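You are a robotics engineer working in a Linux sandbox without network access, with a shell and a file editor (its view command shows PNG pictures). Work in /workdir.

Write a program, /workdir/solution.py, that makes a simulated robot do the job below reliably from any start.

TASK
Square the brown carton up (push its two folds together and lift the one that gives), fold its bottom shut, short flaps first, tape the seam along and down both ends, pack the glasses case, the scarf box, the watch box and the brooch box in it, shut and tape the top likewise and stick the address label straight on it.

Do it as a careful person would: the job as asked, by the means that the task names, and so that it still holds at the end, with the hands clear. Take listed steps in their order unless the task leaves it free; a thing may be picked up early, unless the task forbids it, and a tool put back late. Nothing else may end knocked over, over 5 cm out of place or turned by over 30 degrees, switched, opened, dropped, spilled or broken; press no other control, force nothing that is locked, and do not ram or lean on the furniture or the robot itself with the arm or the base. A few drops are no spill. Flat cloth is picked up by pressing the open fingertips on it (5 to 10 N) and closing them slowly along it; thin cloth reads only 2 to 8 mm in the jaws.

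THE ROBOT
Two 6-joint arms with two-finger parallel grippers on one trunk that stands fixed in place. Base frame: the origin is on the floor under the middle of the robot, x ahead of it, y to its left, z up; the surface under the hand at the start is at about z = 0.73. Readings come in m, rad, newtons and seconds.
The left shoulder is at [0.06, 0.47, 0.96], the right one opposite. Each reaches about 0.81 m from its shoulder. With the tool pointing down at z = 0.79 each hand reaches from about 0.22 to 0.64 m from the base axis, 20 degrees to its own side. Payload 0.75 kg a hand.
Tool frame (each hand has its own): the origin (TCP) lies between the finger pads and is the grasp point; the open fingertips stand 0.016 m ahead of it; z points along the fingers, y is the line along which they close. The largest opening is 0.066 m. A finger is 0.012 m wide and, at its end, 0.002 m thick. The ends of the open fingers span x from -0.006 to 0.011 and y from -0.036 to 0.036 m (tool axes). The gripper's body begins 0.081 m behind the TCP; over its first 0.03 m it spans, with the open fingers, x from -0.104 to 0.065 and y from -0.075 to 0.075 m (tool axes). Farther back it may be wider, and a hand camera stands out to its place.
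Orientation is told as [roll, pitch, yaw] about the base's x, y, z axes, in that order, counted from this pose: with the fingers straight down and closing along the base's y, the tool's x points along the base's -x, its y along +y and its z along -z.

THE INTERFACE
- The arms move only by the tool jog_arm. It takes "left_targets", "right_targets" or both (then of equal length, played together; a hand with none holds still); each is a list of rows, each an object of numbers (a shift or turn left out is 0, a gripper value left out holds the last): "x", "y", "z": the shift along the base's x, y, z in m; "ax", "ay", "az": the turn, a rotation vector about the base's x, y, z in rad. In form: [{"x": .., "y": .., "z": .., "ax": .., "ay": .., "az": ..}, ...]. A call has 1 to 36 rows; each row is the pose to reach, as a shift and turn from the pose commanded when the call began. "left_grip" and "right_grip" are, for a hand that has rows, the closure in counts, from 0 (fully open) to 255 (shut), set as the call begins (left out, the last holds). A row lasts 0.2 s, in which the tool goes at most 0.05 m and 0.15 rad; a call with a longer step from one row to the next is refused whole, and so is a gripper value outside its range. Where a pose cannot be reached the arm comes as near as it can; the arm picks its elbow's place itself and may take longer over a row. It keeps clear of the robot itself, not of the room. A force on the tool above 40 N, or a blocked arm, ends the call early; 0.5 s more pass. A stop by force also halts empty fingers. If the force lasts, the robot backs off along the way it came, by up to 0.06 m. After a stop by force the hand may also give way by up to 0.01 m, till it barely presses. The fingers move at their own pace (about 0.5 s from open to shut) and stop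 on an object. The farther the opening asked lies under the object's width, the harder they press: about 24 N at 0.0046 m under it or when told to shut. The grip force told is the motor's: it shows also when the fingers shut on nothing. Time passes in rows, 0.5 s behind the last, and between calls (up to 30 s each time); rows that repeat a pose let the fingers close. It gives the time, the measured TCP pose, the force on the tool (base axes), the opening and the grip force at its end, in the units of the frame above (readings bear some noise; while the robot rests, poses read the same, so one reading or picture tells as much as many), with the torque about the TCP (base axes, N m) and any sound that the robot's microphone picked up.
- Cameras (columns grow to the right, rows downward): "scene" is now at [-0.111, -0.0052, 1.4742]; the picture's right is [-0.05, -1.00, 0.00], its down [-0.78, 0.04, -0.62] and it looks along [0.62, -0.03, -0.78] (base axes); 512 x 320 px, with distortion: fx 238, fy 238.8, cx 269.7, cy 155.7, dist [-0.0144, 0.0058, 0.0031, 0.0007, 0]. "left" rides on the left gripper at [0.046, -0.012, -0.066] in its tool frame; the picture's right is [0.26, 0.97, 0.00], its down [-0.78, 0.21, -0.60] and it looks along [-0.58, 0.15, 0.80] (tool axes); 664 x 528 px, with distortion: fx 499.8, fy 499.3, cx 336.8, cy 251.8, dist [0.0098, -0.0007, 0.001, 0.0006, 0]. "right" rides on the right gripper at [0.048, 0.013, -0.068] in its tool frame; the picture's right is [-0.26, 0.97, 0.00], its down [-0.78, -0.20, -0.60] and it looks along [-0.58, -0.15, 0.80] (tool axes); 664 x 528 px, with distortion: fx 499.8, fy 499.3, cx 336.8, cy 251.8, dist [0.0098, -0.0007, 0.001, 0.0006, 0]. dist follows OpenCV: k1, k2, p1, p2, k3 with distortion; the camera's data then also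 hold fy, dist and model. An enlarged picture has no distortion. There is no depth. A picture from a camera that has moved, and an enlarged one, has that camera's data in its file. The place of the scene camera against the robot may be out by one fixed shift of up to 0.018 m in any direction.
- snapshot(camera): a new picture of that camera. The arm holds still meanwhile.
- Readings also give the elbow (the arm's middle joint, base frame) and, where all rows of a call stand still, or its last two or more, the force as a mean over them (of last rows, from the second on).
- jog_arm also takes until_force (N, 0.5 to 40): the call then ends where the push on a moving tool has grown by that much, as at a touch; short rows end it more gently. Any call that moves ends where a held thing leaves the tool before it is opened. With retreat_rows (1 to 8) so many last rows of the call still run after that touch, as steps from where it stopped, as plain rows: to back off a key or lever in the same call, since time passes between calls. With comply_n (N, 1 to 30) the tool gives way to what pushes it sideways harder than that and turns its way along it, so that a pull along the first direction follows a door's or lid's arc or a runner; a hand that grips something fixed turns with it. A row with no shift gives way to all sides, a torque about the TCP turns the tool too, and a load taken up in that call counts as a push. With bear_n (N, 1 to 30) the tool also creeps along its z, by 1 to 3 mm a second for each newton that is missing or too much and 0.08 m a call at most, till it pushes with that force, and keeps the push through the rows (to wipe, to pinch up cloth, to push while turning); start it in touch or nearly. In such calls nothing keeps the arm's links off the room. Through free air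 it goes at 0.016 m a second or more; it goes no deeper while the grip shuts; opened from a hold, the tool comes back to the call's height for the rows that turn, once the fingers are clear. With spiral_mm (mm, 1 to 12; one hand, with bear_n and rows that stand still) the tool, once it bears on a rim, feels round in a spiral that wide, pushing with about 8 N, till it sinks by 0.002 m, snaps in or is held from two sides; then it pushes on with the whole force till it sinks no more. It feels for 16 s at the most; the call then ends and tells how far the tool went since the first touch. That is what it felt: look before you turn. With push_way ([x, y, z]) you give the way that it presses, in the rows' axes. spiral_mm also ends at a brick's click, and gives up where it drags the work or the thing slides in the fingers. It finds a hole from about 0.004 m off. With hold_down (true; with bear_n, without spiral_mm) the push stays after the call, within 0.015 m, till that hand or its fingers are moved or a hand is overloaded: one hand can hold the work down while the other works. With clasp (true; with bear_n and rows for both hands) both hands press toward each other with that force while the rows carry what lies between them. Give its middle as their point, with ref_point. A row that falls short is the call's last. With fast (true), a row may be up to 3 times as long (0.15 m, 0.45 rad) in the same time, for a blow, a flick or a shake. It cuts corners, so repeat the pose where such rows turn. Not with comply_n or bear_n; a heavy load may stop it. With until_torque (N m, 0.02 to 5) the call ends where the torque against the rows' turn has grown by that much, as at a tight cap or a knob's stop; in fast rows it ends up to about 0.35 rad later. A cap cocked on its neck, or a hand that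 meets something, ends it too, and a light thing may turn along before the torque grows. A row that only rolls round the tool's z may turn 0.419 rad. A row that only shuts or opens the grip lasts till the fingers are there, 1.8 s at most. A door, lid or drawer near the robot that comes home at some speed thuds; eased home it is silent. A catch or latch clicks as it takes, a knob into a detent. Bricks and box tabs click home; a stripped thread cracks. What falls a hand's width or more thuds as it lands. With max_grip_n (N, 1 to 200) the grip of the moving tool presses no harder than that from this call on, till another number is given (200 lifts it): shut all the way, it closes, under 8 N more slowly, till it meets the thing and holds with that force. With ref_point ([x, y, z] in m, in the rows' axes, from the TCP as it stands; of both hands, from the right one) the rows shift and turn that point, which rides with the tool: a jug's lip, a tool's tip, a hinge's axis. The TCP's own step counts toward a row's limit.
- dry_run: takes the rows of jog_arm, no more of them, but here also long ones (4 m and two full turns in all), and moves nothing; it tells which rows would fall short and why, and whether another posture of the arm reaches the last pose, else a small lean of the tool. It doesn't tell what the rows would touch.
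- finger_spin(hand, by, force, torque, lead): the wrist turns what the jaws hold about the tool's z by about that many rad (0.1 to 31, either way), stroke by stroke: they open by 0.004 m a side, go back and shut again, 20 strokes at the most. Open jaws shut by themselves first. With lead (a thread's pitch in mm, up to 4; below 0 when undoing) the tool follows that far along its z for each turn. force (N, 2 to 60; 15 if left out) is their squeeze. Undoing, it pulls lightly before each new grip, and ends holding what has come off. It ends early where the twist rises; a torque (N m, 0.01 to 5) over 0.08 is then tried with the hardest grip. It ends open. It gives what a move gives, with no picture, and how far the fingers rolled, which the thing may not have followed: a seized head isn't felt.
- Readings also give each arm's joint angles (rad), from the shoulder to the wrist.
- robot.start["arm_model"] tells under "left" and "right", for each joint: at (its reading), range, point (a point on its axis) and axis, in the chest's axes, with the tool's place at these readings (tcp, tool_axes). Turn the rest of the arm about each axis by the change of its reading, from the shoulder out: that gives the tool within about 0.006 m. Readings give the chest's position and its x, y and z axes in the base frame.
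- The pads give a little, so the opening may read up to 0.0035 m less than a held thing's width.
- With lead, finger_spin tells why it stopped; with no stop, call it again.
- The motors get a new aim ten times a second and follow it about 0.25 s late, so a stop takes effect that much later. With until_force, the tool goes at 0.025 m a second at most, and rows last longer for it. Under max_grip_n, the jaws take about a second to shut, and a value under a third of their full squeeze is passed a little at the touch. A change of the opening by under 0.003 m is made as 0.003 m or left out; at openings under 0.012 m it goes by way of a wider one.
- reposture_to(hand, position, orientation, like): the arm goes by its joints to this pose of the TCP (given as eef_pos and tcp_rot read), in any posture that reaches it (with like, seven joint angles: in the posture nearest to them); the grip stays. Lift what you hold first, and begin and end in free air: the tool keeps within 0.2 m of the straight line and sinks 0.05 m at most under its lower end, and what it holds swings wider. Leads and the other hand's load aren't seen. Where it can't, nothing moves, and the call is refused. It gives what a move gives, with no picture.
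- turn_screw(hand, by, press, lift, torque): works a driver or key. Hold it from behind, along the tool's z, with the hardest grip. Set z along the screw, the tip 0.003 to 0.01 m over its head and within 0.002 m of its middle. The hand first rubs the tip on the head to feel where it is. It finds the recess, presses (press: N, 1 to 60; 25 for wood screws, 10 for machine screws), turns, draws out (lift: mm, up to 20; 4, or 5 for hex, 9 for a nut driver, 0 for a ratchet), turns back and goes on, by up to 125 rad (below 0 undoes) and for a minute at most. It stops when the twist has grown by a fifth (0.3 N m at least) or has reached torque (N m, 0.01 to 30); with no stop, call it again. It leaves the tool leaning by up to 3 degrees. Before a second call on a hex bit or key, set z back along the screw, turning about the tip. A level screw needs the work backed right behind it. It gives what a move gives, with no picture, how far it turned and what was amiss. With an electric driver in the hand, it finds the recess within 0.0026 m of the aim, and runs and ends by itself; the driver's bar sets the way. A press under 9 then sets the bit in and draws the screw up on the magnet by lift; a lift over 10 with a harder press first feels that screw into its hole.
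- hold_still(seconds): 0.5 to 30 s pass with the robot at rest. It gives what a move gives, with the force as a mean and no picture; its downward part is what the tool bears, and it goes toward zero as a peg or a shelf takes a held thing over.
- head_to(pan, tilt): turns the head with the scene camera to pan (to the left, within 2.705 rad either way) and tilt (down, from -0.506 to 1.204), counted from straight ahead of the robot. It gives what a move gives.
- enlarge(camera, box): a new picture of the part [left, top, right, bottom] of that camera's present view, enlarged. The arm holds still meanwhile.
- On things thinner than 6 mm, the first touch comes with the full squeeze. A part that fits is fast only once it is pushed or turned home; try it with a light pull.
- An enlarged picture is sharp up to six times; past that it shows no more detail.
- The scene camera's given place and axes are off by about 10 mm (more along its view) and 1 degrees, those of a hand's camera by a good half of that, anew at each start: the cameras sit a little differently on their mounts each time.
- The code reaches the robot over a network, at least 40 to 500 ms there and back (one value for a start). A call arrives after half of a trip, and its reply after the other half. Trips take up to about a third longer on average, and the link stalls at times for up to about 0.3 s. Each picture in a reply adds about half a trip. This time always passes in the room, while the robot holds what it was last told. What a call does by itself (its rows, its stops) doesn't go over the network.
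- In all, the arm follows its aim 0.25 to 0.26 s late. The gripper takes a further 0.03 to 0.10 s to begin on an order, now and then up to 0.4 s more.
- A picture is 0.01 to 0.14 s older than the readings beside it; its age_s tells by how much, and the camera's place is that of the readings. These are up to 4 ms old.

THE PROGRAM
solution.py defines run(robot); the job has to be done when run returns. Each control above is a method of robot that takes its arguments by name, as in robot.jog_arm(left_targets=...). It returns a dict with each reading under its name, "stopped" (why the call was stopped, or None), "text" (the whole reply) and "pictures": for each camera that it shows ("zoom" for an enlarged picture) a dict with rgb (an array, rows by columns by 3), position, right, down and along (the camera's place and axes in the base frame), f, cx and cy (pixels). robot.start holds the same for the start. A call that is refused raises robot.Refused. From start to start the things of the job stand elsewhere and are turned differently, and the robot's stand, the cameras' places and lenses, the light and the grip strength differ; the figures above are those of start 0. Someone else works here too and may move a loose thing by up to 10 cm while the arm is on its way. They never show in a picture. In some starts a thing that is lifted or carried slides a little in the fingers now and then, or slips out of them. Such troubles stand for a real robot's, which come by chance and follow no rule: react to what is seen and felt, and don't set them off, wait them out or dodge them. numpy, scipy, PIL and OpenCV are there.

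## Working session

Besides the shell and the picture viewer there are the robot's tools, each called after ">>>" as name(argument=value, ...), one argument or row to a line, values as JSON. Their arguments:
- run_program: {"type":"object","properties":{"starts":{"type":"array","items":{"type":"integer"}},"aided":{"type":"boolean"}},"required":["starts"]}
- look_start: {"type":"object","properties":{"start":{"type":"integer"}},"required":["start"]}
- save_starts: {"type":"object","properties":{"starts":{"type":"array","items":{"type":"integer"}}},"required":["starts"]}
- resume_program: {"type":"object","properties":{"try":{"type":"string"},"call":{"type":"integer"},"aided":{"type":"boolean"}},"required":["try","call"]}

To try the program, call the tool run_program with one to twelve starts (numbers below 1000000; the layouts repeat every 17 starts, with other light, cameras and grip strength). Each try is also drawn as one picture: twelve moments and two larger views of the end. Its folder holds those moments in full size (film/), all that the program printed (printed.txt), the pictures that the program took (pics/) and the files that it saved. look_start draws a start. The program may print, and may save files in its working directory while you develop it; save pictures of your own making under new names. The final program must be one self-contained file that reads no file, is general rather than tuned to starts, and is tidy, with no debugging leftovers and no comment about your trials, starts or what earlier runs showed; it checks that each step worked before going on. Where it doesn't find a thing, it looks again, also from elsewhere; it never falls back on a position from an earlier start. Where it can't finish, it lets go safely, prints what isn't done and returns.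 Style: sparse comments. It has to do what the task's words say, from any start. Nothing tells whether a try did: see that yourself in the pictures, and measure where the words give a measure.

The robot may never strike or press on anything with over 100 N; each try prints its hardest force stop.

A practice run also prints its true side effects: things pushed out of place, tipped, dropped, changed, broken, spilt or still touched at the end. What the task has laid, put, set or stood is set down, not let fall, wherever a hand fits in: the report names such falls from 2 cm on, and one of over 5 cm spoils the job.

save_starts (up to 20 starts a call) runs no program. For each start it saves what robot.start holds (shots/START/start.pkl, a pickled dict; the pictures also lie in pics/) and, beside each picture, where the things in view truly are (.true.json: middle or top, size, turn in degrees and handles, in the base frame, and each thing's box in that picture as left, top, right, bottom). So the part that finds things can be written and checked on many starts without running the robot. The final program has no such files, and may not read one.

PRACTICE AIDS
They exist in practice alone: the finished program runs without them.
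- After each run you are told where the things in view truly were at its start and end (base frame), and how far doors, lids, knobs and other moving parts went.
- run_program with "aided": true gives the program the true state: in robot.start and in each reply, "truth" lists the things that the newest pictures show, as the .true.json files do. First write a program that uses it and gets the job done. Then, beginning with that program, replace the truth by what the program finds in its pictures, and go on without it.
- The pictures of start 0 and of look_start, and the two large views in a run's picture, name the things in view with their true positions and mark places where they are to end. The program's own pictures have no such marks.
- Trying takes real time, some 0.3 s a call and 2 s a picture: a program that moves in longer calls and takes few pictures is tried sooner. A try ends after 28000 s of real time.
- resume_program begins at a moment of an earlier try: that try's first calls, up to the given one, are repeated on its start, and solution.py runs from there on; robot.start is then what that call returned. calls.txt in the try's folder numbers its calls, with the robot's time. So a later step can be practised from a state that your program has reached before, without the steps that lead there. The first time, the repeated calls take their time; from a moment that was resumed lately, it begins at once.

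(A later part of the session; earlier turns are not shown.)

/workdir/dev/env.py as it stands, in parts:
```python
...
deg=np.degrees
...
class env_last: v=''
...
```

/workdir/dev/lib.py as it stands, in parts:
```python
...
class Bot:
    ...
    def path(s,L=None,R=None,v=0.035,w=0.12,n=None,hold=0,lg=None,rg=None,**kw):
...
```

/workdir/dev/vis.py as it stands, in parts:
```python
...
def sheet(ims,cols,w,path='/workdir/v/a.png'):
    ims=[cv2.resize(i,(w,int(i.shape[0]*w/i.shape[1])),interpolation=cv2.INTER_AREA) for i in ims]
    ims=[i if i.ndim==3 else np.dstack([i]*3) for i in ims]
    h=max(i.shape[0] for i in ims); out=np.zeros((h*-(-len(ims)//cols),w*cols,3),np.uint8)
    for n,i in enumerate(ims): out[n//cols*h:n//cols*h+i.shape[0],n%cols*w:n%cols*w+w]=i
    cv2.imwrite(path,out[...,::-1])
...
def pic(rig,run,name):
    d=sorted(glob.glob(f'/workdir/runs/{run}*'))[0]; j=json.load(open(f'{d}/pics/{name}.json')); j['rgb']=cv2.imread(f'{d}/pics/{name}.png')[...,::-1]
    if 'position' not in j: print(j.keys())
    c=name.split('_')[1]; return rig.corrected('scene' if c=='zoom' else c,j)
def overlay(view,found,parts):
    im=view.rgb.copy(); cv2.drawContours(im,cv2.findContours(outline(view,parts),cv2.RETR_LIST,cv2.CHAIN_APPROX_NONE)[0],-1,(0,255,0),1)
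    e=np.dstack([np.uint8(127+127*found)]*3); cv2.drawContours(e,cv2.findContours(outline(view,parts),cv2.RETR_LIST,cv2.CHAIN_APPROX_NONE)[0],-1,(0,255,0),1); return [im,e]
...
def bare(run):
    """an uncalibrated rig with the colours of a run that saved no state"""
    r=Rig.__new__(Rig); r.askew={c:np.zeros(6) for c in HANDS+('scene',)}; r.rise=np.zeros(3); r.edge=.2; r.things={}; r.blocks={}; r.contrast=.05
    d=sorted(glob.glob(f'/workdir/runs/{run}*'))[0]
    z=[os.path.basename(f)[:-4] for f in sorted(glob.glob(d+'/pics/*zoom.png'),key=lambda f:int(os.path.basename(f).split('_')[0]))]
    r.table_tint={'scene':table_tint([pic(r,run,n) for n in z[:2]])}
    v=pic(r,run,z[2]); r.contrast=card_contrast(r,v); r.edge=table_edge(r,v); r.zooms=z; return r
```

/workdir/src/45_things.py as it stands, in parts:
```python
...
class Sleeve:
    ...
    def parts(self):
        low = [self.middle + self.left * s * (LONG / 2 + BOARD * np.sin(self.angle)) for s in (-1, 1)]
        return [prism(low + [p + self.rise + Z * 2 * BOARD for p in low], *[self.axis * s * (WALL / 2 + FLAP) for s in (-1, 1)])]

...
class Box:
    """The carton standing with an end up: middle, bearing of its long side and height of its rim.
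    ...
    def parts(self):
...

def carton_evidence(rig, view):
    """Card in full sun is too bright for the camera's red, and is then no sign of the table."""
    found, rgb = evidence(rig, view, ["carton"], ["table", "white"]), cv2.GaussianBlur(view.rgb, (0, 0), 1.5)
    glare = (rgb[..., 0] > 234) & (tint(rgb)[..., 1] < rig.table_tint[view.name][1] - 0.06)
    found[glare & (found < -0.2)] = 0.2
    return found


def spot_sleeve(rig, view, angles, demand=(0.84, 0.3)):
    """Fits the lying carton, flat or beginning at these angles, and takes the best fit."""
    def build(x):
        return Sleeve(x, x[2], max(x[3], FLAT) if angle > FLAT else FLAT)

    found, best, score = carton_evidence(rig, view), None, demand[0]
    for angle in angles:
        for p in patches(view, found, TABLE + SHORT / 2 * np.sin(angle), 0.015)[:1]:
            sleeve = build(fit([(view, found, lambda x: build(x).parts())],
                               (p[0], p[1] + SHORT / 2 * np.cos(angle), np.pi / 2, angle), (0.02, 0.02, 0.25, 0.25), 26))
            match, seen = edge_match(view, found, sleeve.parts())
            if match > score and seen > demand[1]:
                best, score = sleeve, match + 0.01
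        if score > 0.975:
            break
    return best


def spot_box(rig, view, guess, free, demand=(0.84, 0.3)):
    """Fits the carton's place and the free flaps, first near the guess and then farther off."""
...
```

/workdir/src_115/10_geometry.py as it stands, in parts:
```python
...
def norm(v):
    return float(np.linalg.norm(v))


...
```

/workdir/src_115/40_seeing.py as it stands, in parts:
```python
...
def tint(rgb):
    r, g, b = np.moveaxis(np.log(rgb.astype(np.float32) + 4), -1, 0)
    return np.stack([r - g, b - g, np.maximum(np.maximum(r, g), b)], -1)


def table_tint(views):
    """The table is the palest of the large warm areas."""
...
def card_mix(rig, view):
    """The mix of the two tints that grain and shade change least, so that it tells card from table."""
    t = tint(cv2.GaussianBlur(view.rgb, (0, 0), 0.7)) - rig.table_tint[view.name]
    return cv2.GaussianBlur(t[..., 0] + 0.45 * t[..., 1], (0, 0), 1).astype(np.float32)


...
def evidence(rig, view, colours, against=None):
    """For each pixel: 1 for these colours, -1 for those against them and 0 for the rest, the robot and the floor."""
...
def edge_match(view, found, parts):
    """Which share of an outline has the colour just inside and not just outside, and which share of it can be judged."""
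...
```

```bash
cd /workdir && cat src/20_rig.py; cat dev/env.py
```

```text
# Cameras

class View:
    """A picture with the place and axes (right, down, along) of its camera."""

    shares, weight = None, 1.0

    def __init__(self, picture):
        self.rgb = np.ascontiguousarray(picture["rgb"], np.uint8)
        self.place = vec(picture["position"])
        u, _, v = np.linalg.svd(np.c_[picture["right"], picture["down"], picture["along"]])
        self.axes = u @ v
        self.focal = vec(picture["f"], picture.get("fy", picture["f"]))
        self.middle = vec(picture["cx"], picture["cy"])
        self.dist = vec(picture.get("dist", np.zeros(5)))

    def pixel(self, points):
        d = (np.asarray(points, float) - self.place) @ self.axes
        x, y = np.moveaxis(np.clip(d[..., :2] / np.maximum(d[..., 2:], 1e-3), -2, 2), -1, 0)
        k1, k2, p1, p2, k3 = self.dist
        r = x * x + y * y
        g = 1 + k1 * r + k2 * r ** 2 + k3 * r ** 3
        bent = [x * g + 2 * p1 * x * y + p2 * (r + 2 * x * x), y * g + 2 * p2 * x * y + p1 * (r + 2 * y * y)]
        return np.stack(bent, -1) * self.focal + self.middle

    def sees(self, points, margin=2):
        uv = self.pixel(points)
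        return ((uv > margin) & (uv < vec(self.rgb.shape[1::-1]) - 1 - margin)).all(-1)

    def sample(self, grid, image=None):
        uv = self.pixel(grid).astype(np.float32)
        return cv2.remap(self.rgb if image is None else image, uv[..., 0], uv[..., 1], cv2.INTER_LINEAR)


def plane(origin, down, right, rows, cols):
    return origin + np.arange(rows)[:, None, None] * down + np.arange(cols)[:, None] * right


# Motion

ROOM = {"table": block((0, 0), 0, 3, 3, TABLE), "platform": block((-0.81, 0), 0, 1, 1, 0.85),
        "mast": block((-1, 0), 0, 1, 0.25, 2),
        "left base": block((0.06, 0.47), 0, 0.06, 0.06, 0.98), "right base": block((0.06, -0.47), 0, 0.06, 0.06, 0.98)}
PARK = {"left": (vec(0.32, 0.5, 1.02), DOWN), "right": (vec(0.3, -0.64, 1.02), DOWN)}


class Rig:
    """Moves the arms in true coordinates and takes pictures with corrected cameras."""

    def __init__(self, robot):
        self.robot, self.now = robot, robot.start
        self.offset = {h: np.zeros(6) for h in HANDS}
        self.askew = {c: np.zeros(6) for c in HANDS + ("scene",)}
        self.sent = {h: self.reading(h) for h in HANDS}
        self.aim = dict(self.sent)
        self.trim = {h: np.zeros(6) for h in HANDS}
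        self.drift = {h: np.zeros(6) for h in HANDS}
        self.weight = {h: (0.0, np.zeros(3)) for h in HANDS}
        self.unsure = set(HANDS)
        self.load = {h: () for h in HANDS}
        self.blocks = dict(ROOM, unseen=block((0, 0), 0, 3, 3, 0.82), back=block((1.66, 0), 0, 1, 3, 0.98))
        self.mount, self.overview, self.table_tint, self.things = {}, None, {}, {}
        self.rise, self.edge, self.contrast, self.rips, self.gun, self.home = np.zeros(3), 0.2, 0.05, 0, None, None
        for h in HANDS:
            view, (p, R) = View(robot.start["pictures"][h]), self.reading(h)
            self.mount[h] = R.T @ (view.place - p), R.T @ view.axes

    def reading(self, hand):
        return vec(self.now[hand + "_eef_pos"]), Rotation.from_euler("xyz", self.now[hand + "_tcp_rot"]).as_matrix() @ DOWN

    def joints(self, hand):
        return np.delete(vec(self.now[hand + "_joint angles"]), 2) + self.offset[hand]

    def pose(self, hand):
        p, R = forward(hand, self.joints(hand))
        return p + self.rise, R

    def tip(self, hand):
        p, R = self.pose(hand)
        return p + 0.016 * R[:, 2]

    def width(self, hand):
        return self.now[hand + "_gripper_width"]

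    def allowance(self, hand, q):
        """What the joints must be told beyond their aim, for their offsets, sag and friction."""
        lift = levers(hand, q, vec(-0.02, 0, -0.1))[:, 2]
        newtons, point = self.weight[hand]
        return (SAG * lift + newtons * levers(hand, q, point)[:, 2] / STIFFNESS + self.trim[hand] - self.offset[hand]
                + (FRICTION + LOAD_FRICTION * abs(lift)) * self.drift[hand])

    def adopt(self, hand):
        """Takes the read pose as the commanded one."""
        self.sent[hand], self.aim[hand] = self.reading(hand), self.pose(hand)
        self.trim[hand], self.drift[hand] = np.zeros(6), np.zeros(6)

    def follow(self, ways, speed=0.03, swing=0.12, rest=0, grips=None, **options):
        """Leads the hands through equally long lists of poses."""
        def split(starts, ends, length, angle):
            n = 1 + int(max(max(norm(b[0] - a[0]) / length, norm(rotvec(b[1] @ a[1].T)) / angle) for a, b in zip(starts, ends)))
            return [[between(a, b, (i + 1) / n) for a, b in zip(starts, ends)] for i in range(n)]

        def told(hand, pose):
            q = inverse(hand, *pose)
            if slack(hand, pose) < -0.1:
                raise Failed(f"the {hand} hand cannot reach {pose[0].round(2)}")
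            self.drift[hand] = np.clip(self.drift[hand] + (q - inverse(hand, *self.aim[hand])) / 0.003, -1, 1)
            self.aim[hand] = pose
            p, R = forward(hand, q + self.allowance(hand, q))
            return forward(hand, np.clip(inverse(hand, p - self.rise, R), np.minimum(LOWER, -UPPER), UPPER - 0.003))

        steps = [[self.sent[h] for h in ways]]
        for poses in zip(*ways.values()):
            for step in split([self.aim[h] for h in ways], poses, speed, swing):
                steps += split(steps[-1], [told(h, pose) for h, pose in zip(ways, step)], 0.0495, 0.149)
        rows = dict(zip(ways, map(list, zip(*steps))))
        rows = {h: r[1:] + r[-1:] * rest for h, r in rows.items()}
        for h, opening in (grips or {}).items():
            options[h + "_grip"] = int(round(255 * (1 - np.clip(opening / 0.066, 0, 1))))
        while any(rows.values()):
            n = min(next((i for i, (_, R) in enumerate(r) if i == 36 or norm(rotvec(R @ self.sent[h][1].T)) > 2.8), len(r))
                    for h, r in rows.items())
            for h, r in rows.items():
                p0, R0 = self.sent[h]
                options[h + "_targets"] = [dict(zip(("x", "y", "z", "ax", "ay", "az"), np.r_[p - p0, rotvec(R @ R0.T)].tolist()))
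                                           for p, R in r[:n]]
            self.now = self.robot.jog_arm(**options)
            self.rips += sum(line.count("rip") for line in self.now["text"].splitlines() if line.startswith("heard"))
            why = self.now["stopped"] or ("out of reach" if "out of reach" in self.now["text"] else None)
            if why:
                for h in ways:
                    self.adopt(h)
                    self.unsure.add(h)
                    if "left the tool" in why and (len(ways) == 1 or h + " hand" in why):
                        self.load[h], self.weight[h] = (), (0.0, np.zeros(3))
                raise Failed(why)
            for h, r in rows.items():
                self.sent[h], rows[h] = r[n - 1], r[n:]

    def lead(self, steps, **options):
        self.follow({h: [step[h] for step in steps] for h in HANDS}, **options)

    def line(self, hand, *poses, grip=None, **options):
        self.follow({hand: poses}, grips=None if grip is None else {hand: grip}, **options)

    def shift(self, hand, by, **options):
        self.line(hand, (self.aim[hand][0] + by, self.aim[hand][1]), **options)

    def grip(self, hand, opening, rest=3, **options):
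        self.line(hand, self.aim[hand], grip=opening, rest=rest, **options)
        return self.width(hand)

    def settle(self, *hands, within=0.002):
        """Takes out what is left between the aimed and the reached pose."""
        for _ in range(3):
            off = [h for h in hands if norm(self.aim[h][0] - self.pose(h)[0]) > within
                   or norm(rotvec(self.aim[h][1] @ self.pose(h)[1].T)) > 12 * within]
            if not off:
                return
            for h in off:
                miss = inverse(h, *self.aim[h]) - inverse(h, *self.pose(h))
                self.trim[h] = np.clip(self.trim[h] + miss, -0.05, 0.05)
                self.drift[h] = np.clip(self.drift[h] + miss / 0.003, -1, 1)
            self.follow({h: [self.aim[h]] for h in off}, rest=1)

    def effort(self, ways):
        """The force with which hands push these ways, judged by how far they stay behind."""
        lag = sum((self.aim[h][0] - self.pose(h)[0]) @ way for h, way in ways.items())
        return lag / sum((pressing(h, self.aim[h], way, self.tip(h))[0] - self.aim[h][0]) @ way for h, way in ways.items())

    def resync(self, hand):
        """After a stop the commanded pose is not known exactly, so it is set anew."""
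        told = self.reading(hand)
        try:
            self.now = self.robot.reposture_to(hand=hand, position=told[0].tolist(), orientation=list(self.now[hand + "_tcp_rot"]),
                                               like=list(self.now[hand + "_joint angles"]))
        except self.robot.Refused:
            return
        self.adopt(hand)
        self.sent[hand] = told
        self.unsure.discard(hand)

    def route(self, hand, goal, beside):
        other = HANDS[1 - HANDS.index(hand)]
        still = balls(other, beside, self.load[other])
        start = inverse(hand, *self.aim[hand])

        def gaps(q):
            moving = balls(hand, q, self.load[hand])
            return np.minimum(gap_to_blocks(*moving, list(self.blocks.values())), gap_between(moving, still))

        ends, rng = gaps(vec(start, goal)) - 0.004, np.random.default_rng(0)
        if gap_between(balls(hand, goal, self.load[hand]), still)[0] < -0.01:
            return None
        up, least = vec(0, -0.25, 0, 0, 0, 0), np.maximum(LOWER + 0.12, (-3, -3, 0.65, -3, -3, -3))
        lifts = [[end + up * n for end, n in zip((start, goal), ns)] for ns in ((0, 0), (0, 1), (1, 0), (1, 1), (2, 1), (1, 2), (2, 2))]
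        detours = [[np.clip(start + (goal - start) * t + up + rng.normal(0, spread, 6), least, UPPER - 0.12) for t in (0.25, 0.75)]
                   for spread in np.linspace(0.1, 0.9, 700)]
        detours.sort(key=lambda vias: np.linalg.norm(np.diff([start, *vias, goal], axis=0) * (2, 2, 2, 1, 1, 0.5), axis=1).sum())
        for vias in lifts + detours:
            q = joint_line([start, *vias, goal], 0.035)
            need = np.minimum(np.minimum(ends[0] + 0.08 * abs(q - start).max(1), ends[1] + 0.08 * abs(q - goal).max(1)), 0.02)
            heights = forward(hand, q)[0][:, 2]
            if heights.max() < max(1.45, heights[0] + 0.05) and q[:, 1].min() > LOWER[1] and (gaps(q) > need).all():
                return q
        return None

    def travel(self, goals, pace=1.0, grips=None):
        """Brings hands to poses through free air, by their joints. An arm that falls short gets a new route."""
        try:
            self.take_routes(goals, pace, grips)
        except Failed as trouble:
            if "out of reach" not in str(trouble):
                raise
            self.take_routes(goals, pace, grips)

    def take_routes(self, goals, pace, grips):
        for h in self.unsure & set(goals):
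            self.resync(h)
        for order in (list(goals), list(goals)[::-1])[:len(goals)]:
            at, routes = {h: inverse(h, *self.aim[h]) for h in HANDS}, {}
            for h in order:
                at[h] = inverse(h, *goals[h])
                routes[h] = self.route(h, at[h], at[HANDS[1 - HANDS.index(h)]])
                self.trim[h] = np.zeros(6)
            if all(q is not None for q in routes.values()):
                break
        else:
            raise Failed("no free way for the " + " and ".join(goals) + " arm")
        n, timed = 1, {}
        for h, q in routes.items():
            p, R = forward(h, q)
            cost = np.max([np.linalg.norm(np.diff(p, axis=0), axis=1) / 0.04, abs(np.diff(q, axis=0)).max(1) / 0.17,
                           Rotation.from_matrix(R[1:] @ R[:-1].transpose(0, 2, 1)).magnitude() / 0.13], 0)
            timed[h] = np.r_[0, np.cumsum(cost + 1e-9)] / pace
            n = max(n, int(timed[h][-1]) + 1)
        rows = {h: np.c_[tuple(np.interp(np.linspace(0, t[-1], n + 1)[1:], t, c) for c in routes[h].T)] for h, t in timed.items()}
        together = len(rows) == 1 or gap_between(*[balls(h, rows[h], self.load[h]) for h in HANDS]).min() > 0.02
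        for group in [list(rows)] if together else [[h] for h in rows]:
            self.follow({h: list(zip(*forward(h, rows[h]))) for h in group}, speed=0.05, swing=0.15, rest=1,
                        grips={h: g for h, g in (grips or {}).items() if h in group})

    def go(self, hand, pose, grip=None, pace=1.0):
        self.travel({hand: pose}, pace, None if grip is None else {hand: grip})

    def park(self, *hands):
        away = {h: PARK[h] for h in hands if norm(self.aim[h][0] - PARK[h][0]) > 0.03}
        if away:
            self.travel(away)

    def withdraw(self, *hands):
        """Eases off, lets go and backs the hands away along their fingers and upward, as far as they easily can."""
        for h in hands:
            self.resync(h)
            self.load[h], self.weight[h] = (), (0.0, np.zeros(3))
        for h in hands:
            p, R = self.aim[h]
            away = max(((p - R[:, 2] * back + Z * up, R) for back, up in ((0.04, 0.05), (0.07, 0), (0, 0.06), (0.03, 0))),
                       key=lambda pose: min(slack(h, pose), 0.02))
            with contextlib.suppress(Failed):
                self.grip(h, min(self.width(h) + 0.012, FULL), max_grip_n=200)
                self.line(h, away, speed=0.015)
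        self.park(*hands)

    def others(self, *names):
        return [b for name, b in self.blocks.items() if name not in names]

    def camera(self, name, given, offset=None, askew=None):
        """Where a camera truly is. Given is its told place and axes or, on a hand, the arm's read joints."""
        e = self.askew[name] if askew is None else askew
        if name == "scene":
            return given[0] + e[:3] + self.rise, turn(e[3:]) @ given[1]
        p, R = forward(name, given + (self.offset[name] if offset is None else offset))
        return p + R @ (self.mount[name][0] + e[:3]) + self.rise, R @ turn(e[3:]) @ self.mount[name][1]

    def corrected(self, name, picture):
        view = View(picture)
        view.name, view.given = name, (view.place, view.axes)
        if name != "scene":
            R = view.axes @ self.mount[name][1].T
            view.given = inverse(name, view.place - R @ self.mount[name][0], R)
        view.place, view.axes = self.camera(name, view.given)
        return view

    def look(self, name):
        return self.corrected(name, self.robot.snapshot(camera=name)["pictures"][name])

    def zoom(self, point, times):
        """An enlarged picture of the scene camera round a point."""
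        if self.overview is None:
            self.overview = self.look("scene")
        size = vec(self.overview.rgb.shape[1::-1])
        half = size / times / 2
        uv = np.clip(self.overview.pixel(point), half, size - 1 - half)
        reply = self.robot.enlarge(camera="scene", box=[int(v) for v in np.r_[uv - half, uv + half]])
        return self.corrected("scene", reply["pictures"]["zoom"])

    def glances(self, point, times, free=()):
        """Ever wider pictures of a place, then with the free hands out of the way, then from these hands."""
        yield self.zoom(point, times)
        yield self.zoom(point, times * 0.65)
        if free:
            self.park(*free)
            yield self.zoom(point, times * 0.8)
            yield self.zoom(point, 1.8)
        for hand in free:
            view = self.peer(hand, point, [point + vec(dx, SIDE[hand] * dy, up) for dx, dy, up in
                                           ((0, 0.15, 0.33), (-0.1, 0.25, 0.3), (-0.15, 0, 0.3))])
            self.park(hand)
            if view:
                yield view

    def search(self, what, spot, point, times, free=()):
        for view in self.glances(point, times, free):
            found = spot(view)
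            if found:
                return found
        raise Failed(f"the {what} is not seen as it should be")

    def peer(self, hand, target, places):
        """A picture of a point from the first of these camera places that the hand can take."""
        for place in places:
            poses = [(place - R @ self.mount[hand][0], R) for R in (facing(target - place, heading(a) + 0.01 * Z) @ self.mount[hand][1].T
                                                                    for a in np.linspace(0, 2 * np.pi, 24, endpoint=False))]
            poses.sort(key=lambda pose: abs(inverse(hand, *pose)[5]) * 0.05 - min(slack(hand, pose), 0.25))
            for pose in poses[:12]:
                if slack(hand, pose) > 0.05 and gap_to_blocks(*balls(hand, inverse(hand, *pose)), list(self.blocks.values()))[0] > 0.02:
                    self.go(hand, pose)
                    return self.look(hand)
        return None
"""dev harness: loads src/*.py into this namespace and adds state saving and truth"""
import glob,os,pickle,time,sys
for _f in sorted(glob.glob('/workdir/src/*.py')): exec(compile(open(_f).read(),_f,'exec'))
np.set_printoptions(precision=3,suppress=True,linewidth=170)
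deg=np.degrees
class Spy:
    def __init__(s,robot):
        s._r=robot; s.start=robot.start; s.Refused=robot.Refused; s.n=0; s.truth={}; s.fresh={}; s.last=robot.start; s.log=[]; s._take(robot.start)
    def _take(s,r):
        if 'left_eef_pos' in r: s.last=r
        for t in r.get('truth') or []: s.truth[t['name']]=t
        if r.get('truth') and r.get('pictures'): s.fresh={t['name']:t for t in r['truth']}
    def __getattr__(s,k):
        f=getattr(s._r,k)
        def g(**kw):
            s.n+=1
            try: r=f(**kw)
            except s.Refused as e: print(f'   [{s.n}] REFUSED {k}',str(e)[:200]); raise
            s._take(r)
            extra=[l for l in r['text'].split('\n') if l and not l.startswith(('time','left_','right_','chest','head','left joints','right joints','stops so far','hardest'))]
            if extra and k not in('snapshot','enlarge','head_to'): print(f'   [{s.n}]>>',' | '.join(extra).replace('the force on the tool changed by as much as was asked; the commanded pose now lies on the row\'s line, as far along as the tool got','touch')[:200])
            if r.get('stopped') and 'left_force' in r: print('     F',r['left_force'],r['right_force'],'qL',r['left_joint angles'],'qR',r['right_joint angles'])
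            return r
        return g
def _key(r): return vec(r['time'],*r['left_eef_pos'],*r['right_eef_pos'])
def mark(rig,name):
    spy=rig.robot; rig.now=spy.hold_still(seconds=0.5)
    d={k:v for k,v in rig.__dict__.items() if k!='robot'}
    pickle.dump((d,spy.n,spy.truth),open('/workdir/state/%s.pkl'%'_'.join(map(str,_key(rig.now))),'wb')); print(f'MARK {name} call {spy.n} t={rig.now["time"]}')
def begin(robot,cls=None):
    spy=Spy(robot); cls=cls or Rig
    if robot.start['time']==0: return cls(spy)
    me=_key(robot.start); c=[]
    for f in glob.glob('/workdir/state/*.pkl'):
        d=abs(vec([float(x) for x in os.path.basename(f)[:-4].split('_')])-me)
        if d[1:].max()<0.02 and d[0]<30: c.append((round(d[1:].max()*1000+d[0],1),-os.path.getmtime(f),f))
    d,spy.n,t=pickle.load(open(min(c)[2],'rb')); spy.truth={**t,**spy.truth}; print('resumed, mismatch',min(c)[0])
    rig=cls.__new__(cls); rig.__dict__.update(d); rig.robot=spy; rig.now=robot.start
    rig.rips=getattr(rig,'rips',0); rig.contrast=getattr(rig,'contrast',0.046); rig.home=getattr(rig,'home',None)
    if 'drift' not in d:
        rig.drift={h:np.zeros(6) for h in HANDS}; rig.trim={h:np.zeros(6) for h in HANDS}; rig.weight={h:(0.,np.zeros(3)) for h in HANDS}
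    return rig
def say(rig,tag='',hs=HANDS):
    for h in hs:
        p,R=rig.pose(h)
        print(f"[{rig.robot.n}] {tag} {h[0]} p={p} e={((p-rig.aim[h][0])*1000).round()} er={deg(rotvec(R@rig.aim[h][1].T)).round()} F={vec(rig.now[h+'_force']).round()} w={rig.width(h)}".replace(". "," ").replace(".]","]").replace("  "," "))
def cframe(rig):
    """carton centre and axes (to left wall, to back wall, to top) from the newest truth"""
    T={k.replace('brown carton','').strip():v for k,v in rig.robot.fresh.items() if k.startswith('brown carton')}
    M={'':(0,-.0867,0),'back wall':(0,.0867,0),'left wall':(.1218,0,0),'right wall':(-.1218,0,0)}
    a=[];w=[]
    for k,v in M.items():
        if k in T: a.append(v); w.append(T[k]['centre'])
    for s,m in (('front',(0,-.0867,.051)),('back',(0,.0867,.051)),('left',(.1218,0,.047)),('right',(-.1218,0,.047))):
        for e,g in (('top',1),('bottom',-1)):
            k=f'{s} {e} flap'
            if k in T: a.append((m[0],m[1],m[2]*g)); w.append(T[k]['pivot'])
    if len(a)<3: return np.zeros(3),np.eye(3)
    a=vec(a);w=vec(w); R=Rotation.align_vectors(w-w.mean(0),a-a.mean(0))[0].as_matrix()
    return w.mean(0)-R@a.mean(0),R
def cshow(rig,tag=''):
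    c,R=cframe(rig); o=[]; F=rig.robot.fresh
    for n in ('left wall','left bottom','right bottom','front bottom','back bottom','left top','right top','front top','back top'):
        t=F.get('brown carton '+n+('' if 'wall' in n else ' flap'))
        if n=='left wall' and not t: t=F.get('brown carton right wall')
        o.append('%.0f'%t['now'] if t else '?')
    print(f'{tag}:',f'c={c} long={R[:,0].round(2)} up={R[:,2].round(2)}' if o[0]=='?' or abs(float(o[0])-90)<15 else '',f'wall {o[0]} B',*o[1:5],'T',*o[5:]); return c,R
def _note(rig,tag,times=2.2):
    rig.zoom(vec(0.42,-0.17,0.87),times)
    if tag in('touch','lifted','in','dragged'): print(tag,end=' ')
    else: cshow(rig,tag)
    if getattr(rig,'verbose',1): say(rig,'')
    if tag in('touch','lifted','in','out','dragged'):
        h=[h for h in HANDS if norm(rig.aim[h][0]-PARK[h][0])>.05]; say(rig,'',h)
        near=[t for n,t in rig.robot.fresh.items() if n in ITEMS and h and norm(vec(t['centre'])-rig.pose(h[0])[0])<.1]
        if tag in('lifted','in'): print('     ',*[f"{t['name'][:5]} {t['centre']} {t['yaw']} tilt {t['tilt']}" for t in near])
Rig.note=_note
def now(rig,n):
    t=rig.robot.fresh.get('brown carton '+n) or rig.robot.truth.get('brown carton '+n); return t['now']
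def gshow(tp,tag=''):
    rig,box=tp.rig,tp.box
    rig.zoom(box.at(0,0,0.03),2.0)
    g=rig.robot.fresh.get('red tape gun')
    o,G=rig.gun; p,R=rig.pose('right'); B=np.c_[box.along,box.across,Z]; t=''
    if g:
        d=vec(g['centre'])-g['handles'][0]; M=R@slipped(rig.gun,rock=tp.rock)[1]
        def res(x):
            A=M@turn(x); return np.r_[(A@vec(.0934,.017,0)-d)/.0004,(deg(np.arccos(A[2,2]))-g['tilt'])/.3,wrap(bearing(A[:,0])-rad(g['yaw']))*norm(A[:2,0])/.003,x[0]/.2]
        x=least_squares(res,np.zeros(3)).x; A=M@turn(x)
        ro=vec(g['handles'][0])+A@vec(.234,-.032,0); c,C=cframe(rig)
        al=C[:,0]*np.sign(C[:,0]@box.along); up=C[:,2]*np.sign(C[2,2]); T=np.c_[al,np.cross(up,al),up]
        t=f"TRUE {((T.T@(ro-c)-Z*.0505)*1000).round()} err {deg(x).round()} axis {deg(T.T@A[:,2])[::2].round()} box {(c[:2]*1000).round()}"
        if getattr(rig,'handcam',0):
            v=rig.look('right'); rig.hc=getattr(rig,'hc',[])+[(tag,v.rgb,R.T@A,R.T@(ro-p))]; pickle.dump(rig.hc,open('hc.pkl','wb'))
    print(f"   {tag} w{rig.width('right')*1000:.1f} n {(tp.where()*1000).round()} rock {deg(tp.rock):.1f} {t}".replace(". "," ").replace(".]","]"))
def true_feeder(rig):
    l=rig.robot.truth['address label']; a=rad(l['yaw']); f=vec(l['centre'])+heading(a+np.pi/2)*0.026
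    return [block(f,a,.06,.059,.805),block(l['centre'],a,.038,.057,.806)]
def ishow(rig):
    for n in SIZES:
        t=rig.robot.fresh.get(n)
        if t: print('   ',n[:5],t['centre'],t['yaw'],t['tilt'],end=';')
    print()
def lshow(rig,tag,cam='left'):
    p,R=rig.pose(cam); rig.zoom(p+R[:,2]*0.05,5); l=rig.robot.fresh.get('address label')
    print(tag,'tip',p+R[:,2]*.016,'w',rig.width('left'),l and (l['centre'],l['yaw'],l['tilt'],l['foot_top_z']))

_search=Rig.search
def _s(rig,what,spot,point,times,free=()):
    n=[0]
    def sp(v):
        n[0]+=1; r=spot(v)
        if not r: print(f'   [{rig.robot.n}] miss {what} #{n[0]}',getattr(env_last,'v',''))
        return r
    r=_search(rig,what,sp,point,times,free)
    if what=='carton' and getattr(rig,'showfit',1) and not rig.gun: print(f'   fit {r.middle[:2]} {deg(r.yaw):.0f}',r.flaps.round() if hasattr(r,'flaps') else round(deg(r.angle)),env_last.v)
    return r
Rig.search=_s
class env_last: v=''
_likeness=likeness
def likeness(*a):
    r=_likeness(*a); env_last.v=vec(r).round(3); return r
_edge_match=edge_match
def edge_match(*a):
    r=_edge_match(*a); env_last.v=vec(r).round(3); env_last.all.append(env_last.v[0]); return r
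env_last.all=[]

def gauge(rig):
    """rigid map truth -> my frame, from items and gun on the table"""
    if not hasattr(rig,'gau'):
        a=[];b=[]
        for n in ITEMS+['address label']:
            t=rig.robot.truth.get(n)
            if t and n in rig.things: a.append(t['centre'][:2]); b.append(rig.things[n].middle[:2])
        t=rig.robot.truth['red tape gun']; g=rig.things['tape gun']
        a+=[t['handles'][0][:2]]*3; b+=[g.at(vec(-.234,.032,0))[:2]]*3
        a=vec(a);b=vec(b);A=a-a.mean(0);B=b-b.mean(0); th=np.arctan2((A[:,0]*B[:,1]-A[:,1]*B[:,0]).sum(),(A*B).sum())
        R=rz(th); rig.gau=R,np.r_[b.mean(0),0]-R@np.r_[a.mean(0),0]
        print('gauge',deg(th).round(2),rig.gau[1],'res',((a@R[:2,:2].T+rig.gau[1][:2]-b)*1000).round().ravel())
    return rig.gau
def fine(rig,tag=''):
    rig.zoom(vec(0.42,-0.17,0.89),3); F=rig.robot.fresh; c,R=cframe(rig)
    print(tag,c[:2],*[f"{n[0]}{F['brown carton '+n]['now']:.1f}" if 'brown carton '+n in F else '?' for n in ('left wall','left bottom flap','right bottom flap','front bottom flap','back bottom flap')],'up',R[:2,2].round(3),
      *[f"{h[0]} e={((rig.pose(h)[0]-rig.aim[h][0])*1000).round()} F={vec(rig.now[h+'_force']).round()}".replace(". "," ").replace(".]","]") for h in HANDS])
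def revive(robot,run,name,k=0):
    """rig from a named mark of a run, for a resume at a later call"""
    import vis
    rig=vis.saved(run,[i for i,m in enumerate(vis.marks(run)) if m[0].startswith(name)][k]); rig.robot=Spy(robot); rig.now=robot.start; rig.verbose=0; rig.showfit=0
    for h in HANDS: rig.adopt(h); rig.unsure.add(h)
    return rig
```

```bash
cd /workdir && cat > /tmp/a.py <<'E'
import sys; sys.path.insert(0,'/workdir/dev')
from vis import *
run='116_start50'; r=bare(run); print(r.contrast,r.table_tint)
ims=[]
for n in ['127_zoom','213_zoom']:
    v=pic(r,run,n); f=carton_evidence(r,v)
    ims+=[v.rgb,np.dstack([np.uint8(127+127*f)]*3)]
sheet(ims,2,640)
E
python /tmp/a.py
```

```text
0.06900935 {'scene': array([ 0.112, -0.152,  5.176], dtype=float32)}
```

View /workdir/v/a.png

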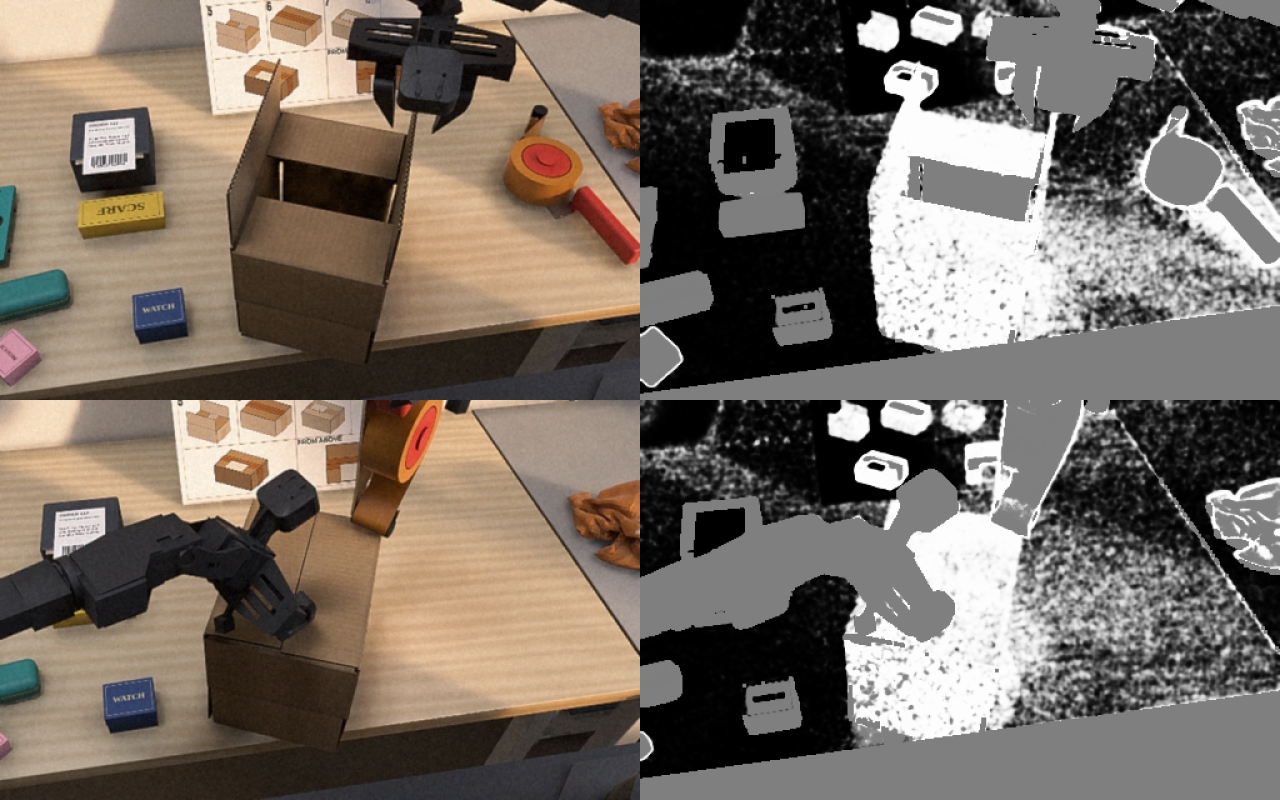

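```bash
cd /workdir && cat > /tmp/a.py <<'E'
import sys; sys.path.insert(0,'/workdir/dev')
from vis import *
def new(rig,view):
    found, rgb = evidence(rig, view, ["carton"], ["table", "white"]), cv2.GaussianBlur(view.rgb, (0, 0), 1.5)
    t=tint(rgb); bare=view.shares['table']**2
    size=(int(0.2*view.focal[0]/0.8),)*2
    around=cv2.blur(t[...,2]*bare,size)/(cv2.blur(bare,size)+1e-6)
    mix=cv2.GaussianBlur(card_mix(rig,view),(0,0),2)/rig.contrast
    return found,t[...,2]-around,mix
ims=[]
for run,n in [('116_start50','127_zoom'),('116_start50','213_zoom'),('116_start59','391_zoom'),('116_start52','127_zoom')]:
    r=bare(run)
    if n not in r.zooms: n=r.zooms[12]
    v=pic(r,run,n); f,l,m=new(r,v)
    ims+=[v.rgb,cv2.applyColorMap(np.uint8(np.clip(128+l*250,0,255)),cv2.COLORMAP_JET)[...,::-1],cv2.applyColorMap(np.uint8(np.clip(m*100+50,0,255)),cv2.COLORMAP_JET)[...,::-1]]
sheet(ims,3,480)
E
python /tmp/a.py
```

```text
(no output)
```

View /workdir/v/a.png

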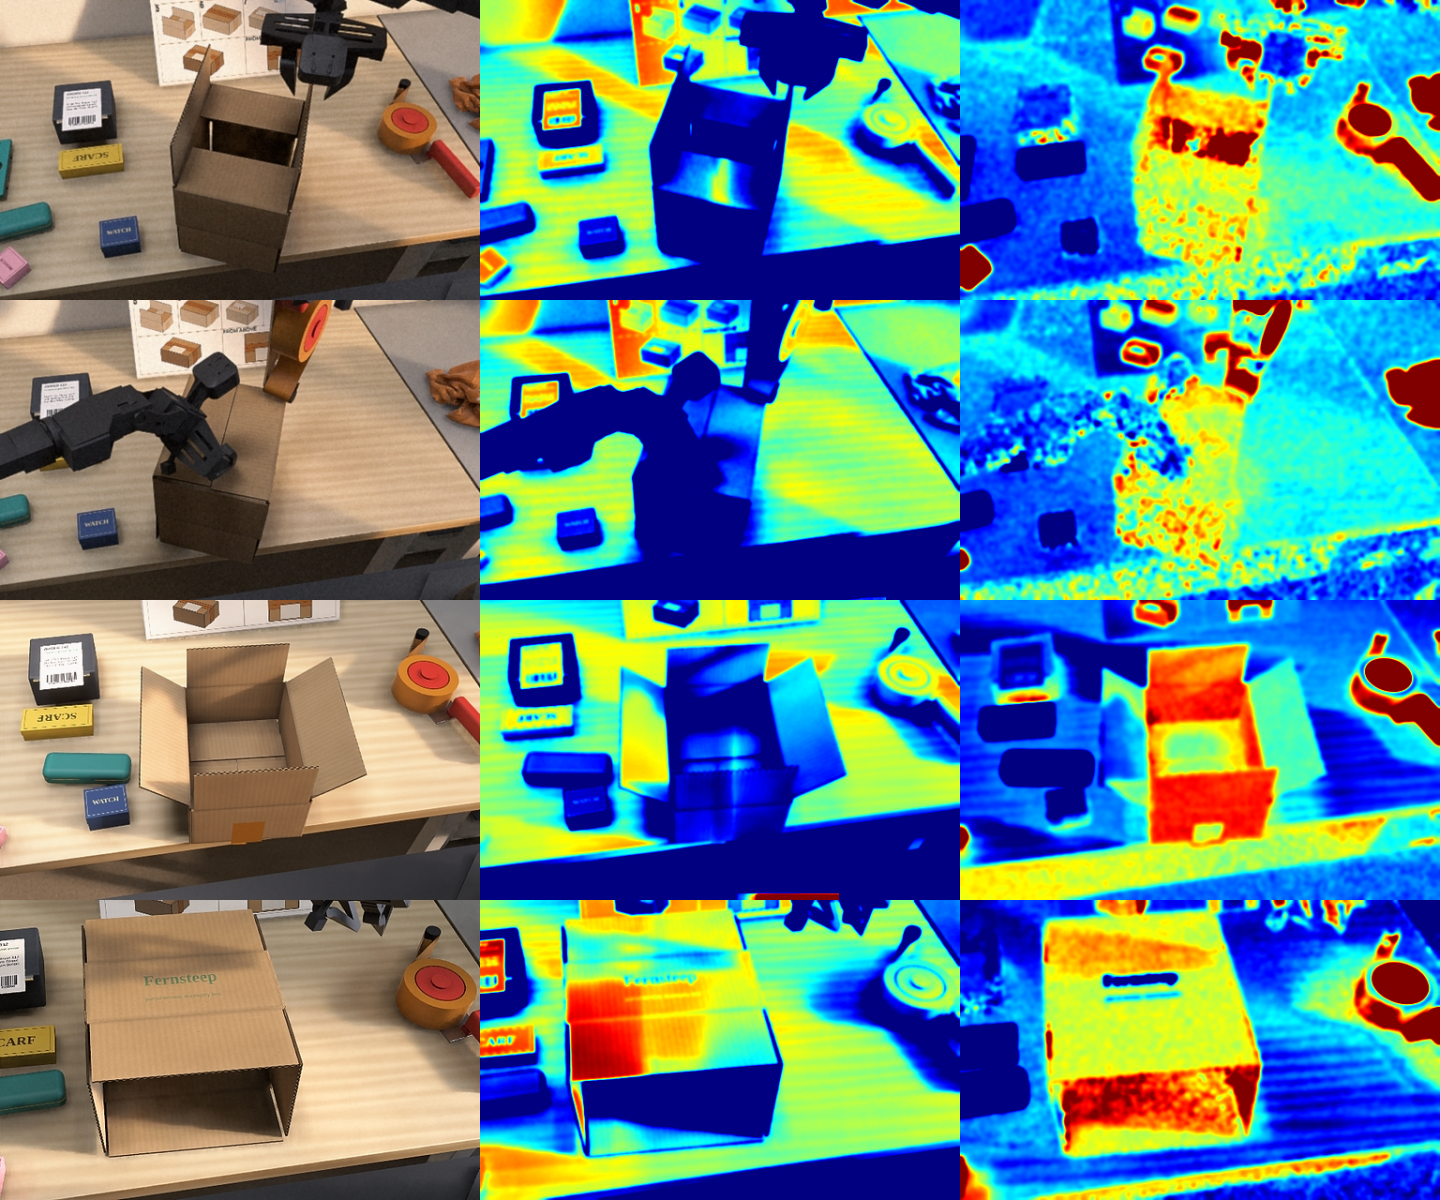

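```bash
cd /workdir && python - <<'E'
import re
p='src/45_things.py'; s=open(p).read()
a=s.index('def carton_evidence'); b=s.index('def spot_sleeve')
s=s[:a]+'''def carton_evidence(rig, view):
    """In the sun the table takes on a tinge of card and card may be too bright for the camera's red. Neither tells much."""
    found, rgb = evidence(rig, view, ["carton"], ["table", "white"]), cv2.GaussianBlur(view.rgb, (0, 0), 1.5)
    (_, blue, light), bare, size = np.moveaxis(tint(rgb), -1, 0), view.shares["table"] ** 2, (int(view.focal[0] / 4),) * 2
    bright = light > cv2.blur(light * bare, size) / (cv2.blur(bare, size) + 1e-6) - 0.15
    tinged = bright & (cv2.GaussianBlur(card_mix(rig, view), (0, 0), 2) < 0.88 * rig.contrast)
    found[tinged] = np.minimum(found[tinged], 0)
    found[(rgb[..., 0] > 234) & (blue < rig.table_tint[view.name][1] - 0.06) & (found < 0.2)] = 0.2
    return found


'''+s[b:]
open(p,'w').write(s)
E
cat > /tmp/a.py <<'E'
import sys; sys.path.insert(0,'/workdir/dev')
from vis import *
ims=[]
for run,n,g,fr in [('116_start50','127_zoom',Box((0.4,-0.17),rad(-22),HIGH_RIM,(80,0,80,0)),[0,1,2,3]),('116_start50','151_zoom',Box((0.4,-0.17),rad(-22),HIGH_RIM,(90,90,90,90)),[]),('116_start50','213_zoom',Box((0.4,-0.17),rad(-22),HIGH_RIM,(90,90,90,90)),[]),('116_start50','246_zoom',Box((0.4,-0.17),rad(-22),HIGH_RIM,(90,90,90,90)),[]),('116_start59','391_zoom',Box((0.42,-0.21),rad(-5),LOW_RIM,(0,-30,0,-30)),[0,1,2,3])]:
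    r=bare(run); v=pic(r,run,n); b=spot_box(r,v,g,fr,(0,0)); print(n,b.middle[:2],deg(b.yaw).round(1),b.flaps.round(),env.env_last.v)
    ims+=overlay(v,carton_evidence(r,v),b.parts())
sheet(ims,4,400)
E
python /tmp/a.py
```

```text
127_zoom [ 0.394 -0.156] -21.2 [82. -3. 79.  5.] [0.901 0.662]
151_zoom [ 0.399 -0.154] -19.4 [90. 90. 90. 90.] [0.874 0.378]
213_zoom [ 0.391 -0.158] -19.0 [90. 90. 90. 90.] [0.817 0.334]
246_zoom [ 0.387 -0.158] -18.8 [90. 90. 90. 90.] [0.854 0.328]
391_zoom [ 0.414 -0.177] -5.0 [ -2. -44.  -1. -43.] [0.94  0.614]
```

View /workdir/v/a.png

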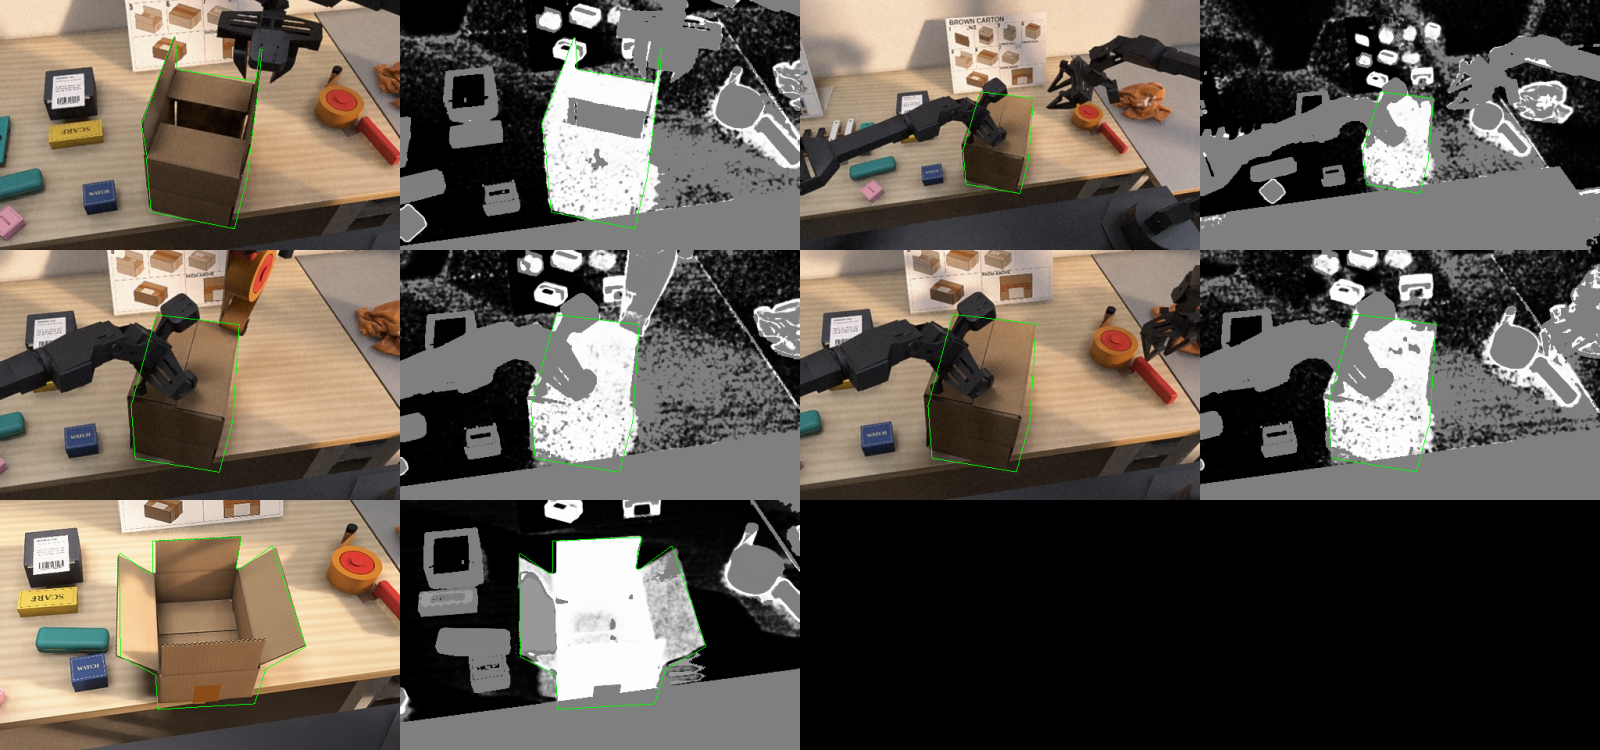

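```bash
cd /workdir && cat > dev/edgeterm.py <<'E'
from vis import *
def card_edges(rig, view, k=12):
    """Evidence whose sum inside an outline is the length of it that lies on sharp edges with more of the card's tint inside."""
    def slopes(image, blur):
        return np.dstack(np.gradient(cv2.GaussianBlur(image, (0, 0), blur)))
    plain = cv2.erode(sum(view.shares[c] for c in ("carton", "table", "white")), np.ones((5, 5), np.uint8)) > 0.5
    step = slopes(np.log(view.rgb.astype(np.float32).mean(2) + 20), 1.2)
    size = np.linalg.norm(step, axis=2, keepdims=True) + 1e-6
    rise = (slopes(np.clip(card_mix(rig, view) / rig.contrast, -0.3, 1.5), 4) * step / size).sum(2, keepdims=True)
    flow = step / size * np.clip(size / 0.02 - 1, 0, 1) * np.tanh(rise / 0.025) * plain[..., None]
    return (-k * (slopes(flow[..., 0], 2)[..., 0] + slopes(flow[..., 1], 2)[..., 1])).astype(np.float32), flow
def spot2(rig, view, guess, free, k):
    def build(x):
        flaps = guess.flaps.copy(); flaps[free] = x[3:]
        return Box(x, x[2], guess.rim, flaps)
    shape=lambda x: build(x).parts()
    found, x = carton_evidence(rig, view), np.r_[guess.middle[:2], guess.yaw, guess.flaps[free]]
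    e,flow=card_edges(rig,view,k)
    x = fit([(view, found+e, shape)], x, np.r_[.008,.008,.048, np.full(len(free), 8)], 18 + 2 * len(free), stay=8)
    return build(x),found+e,flow,edge_match(view,found,shape(x))
E
cat > /tmp/a.py <<'E'
import sys; sys.path.insert(0,'/workdir/dev')
from edgeterm import *
ims=[]
for run,n,g,fr in [('116_start50','127_zoom',Box((0.4,-0.17),rad(-22),HIGH_RIM,(80,0,80,0)),[0,1,2,3]),('116_start50','213_zoom',Box((0.4,-0.17),rad(-22),HIGH_RIM,(90,90,90,90)),[]),('116_start50','246_zoom',Box((0.4,-0.17),rad(-22),HIGH_RIM,(90,90,90,90)),[]),('116_start59','391_zoom',Box((0.42,-0.19),rad(-5),LOW_RIM,(0,-30,0,-30)),[0,1,2,3])]:
    r=bare(run); v=pic(r,run,n)
    for k in (0,3,10,6):
        b,f,flow,m=spot2(r,v,g,fr,k); print(n,k,b.middle[:2],deg(b.yaw).round(1),b.flaps.round(),vec(m))
    ims+=overlay(v,np.clip(f/2,-1,1),b.parts())+[np.uint8(np.dstack([127+127*flow,127+0*flow[...,0]]))]
sheet(ims,3,500)
E
python /tmp/a.py
```

```text
127_zoom 0 [ 0.394 -0.156] -21.2 [82. -3. 79.  5.] [0.901 0.662]
127_zoom 3 [ 0.393 -0.155] -21.4 [80. -3. 80.  5.] [0.9   0.663]
127_zoom 10 [ 0.391 -0.154] -21.8 [80. -3. 80.  5.] [0.893 0.657]
127_zoom 6 [ 0.392 -0.154] -21.7 [78. -3. 80.  5.] [0.895 0.657]
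213_zoom 0 [ 0.391 -0.158] -19.0 [90. 90. 90. 90.] [0.817 0.334]
213_zoom 3 [ 0.393 -0.155] -20.3 [90. 90. 90. 90.] [0.852 0.403]
213_zoom 10 [ 0.396 -0.155] -21.6 [90. 90. 90. 90.] [0.852 0.435]
213_zoom 6 [ 0.396 -0.155] -20.9 [90. 90. 90. 90.] [0.855 0.434]
246_zoom 0 [ 0.387 -0.158] -18.8 [90. 90. 90. 90.] [0.854 0.328]
246_zoom 3 [ 0.392 -0.155] -20.2 [90. 90. 90. 90.] [0.891 0.424]
246_zoom 10 [ 0.394 -0.154] -21.5 [90. 90. 90. 90.] [0.891 0.446]
246_zoom 6 [ 0.393 -0.155] -20.4 [90. 90. 90. 90.] [0.893 0.436]
391_zoom 0 [ 0.412 -0.177] -5.4 [ -3. -44.   3. -42.] [0.945 0.61 ]
391_zoom 3 [ 0.415 -0.178] -5.1 [ -1. -45.   2. -41.] [0.946 0.614]
391_zoom 10 [ 0.415 -0.182] -5.1 [ -1. -49.   6. -39.] [0.946 0.611]
391_zoom 6 [ 0.415 -0.18 ] -5.0 [ -2. -47.  -3. -40.] [0.949 0.611]
```

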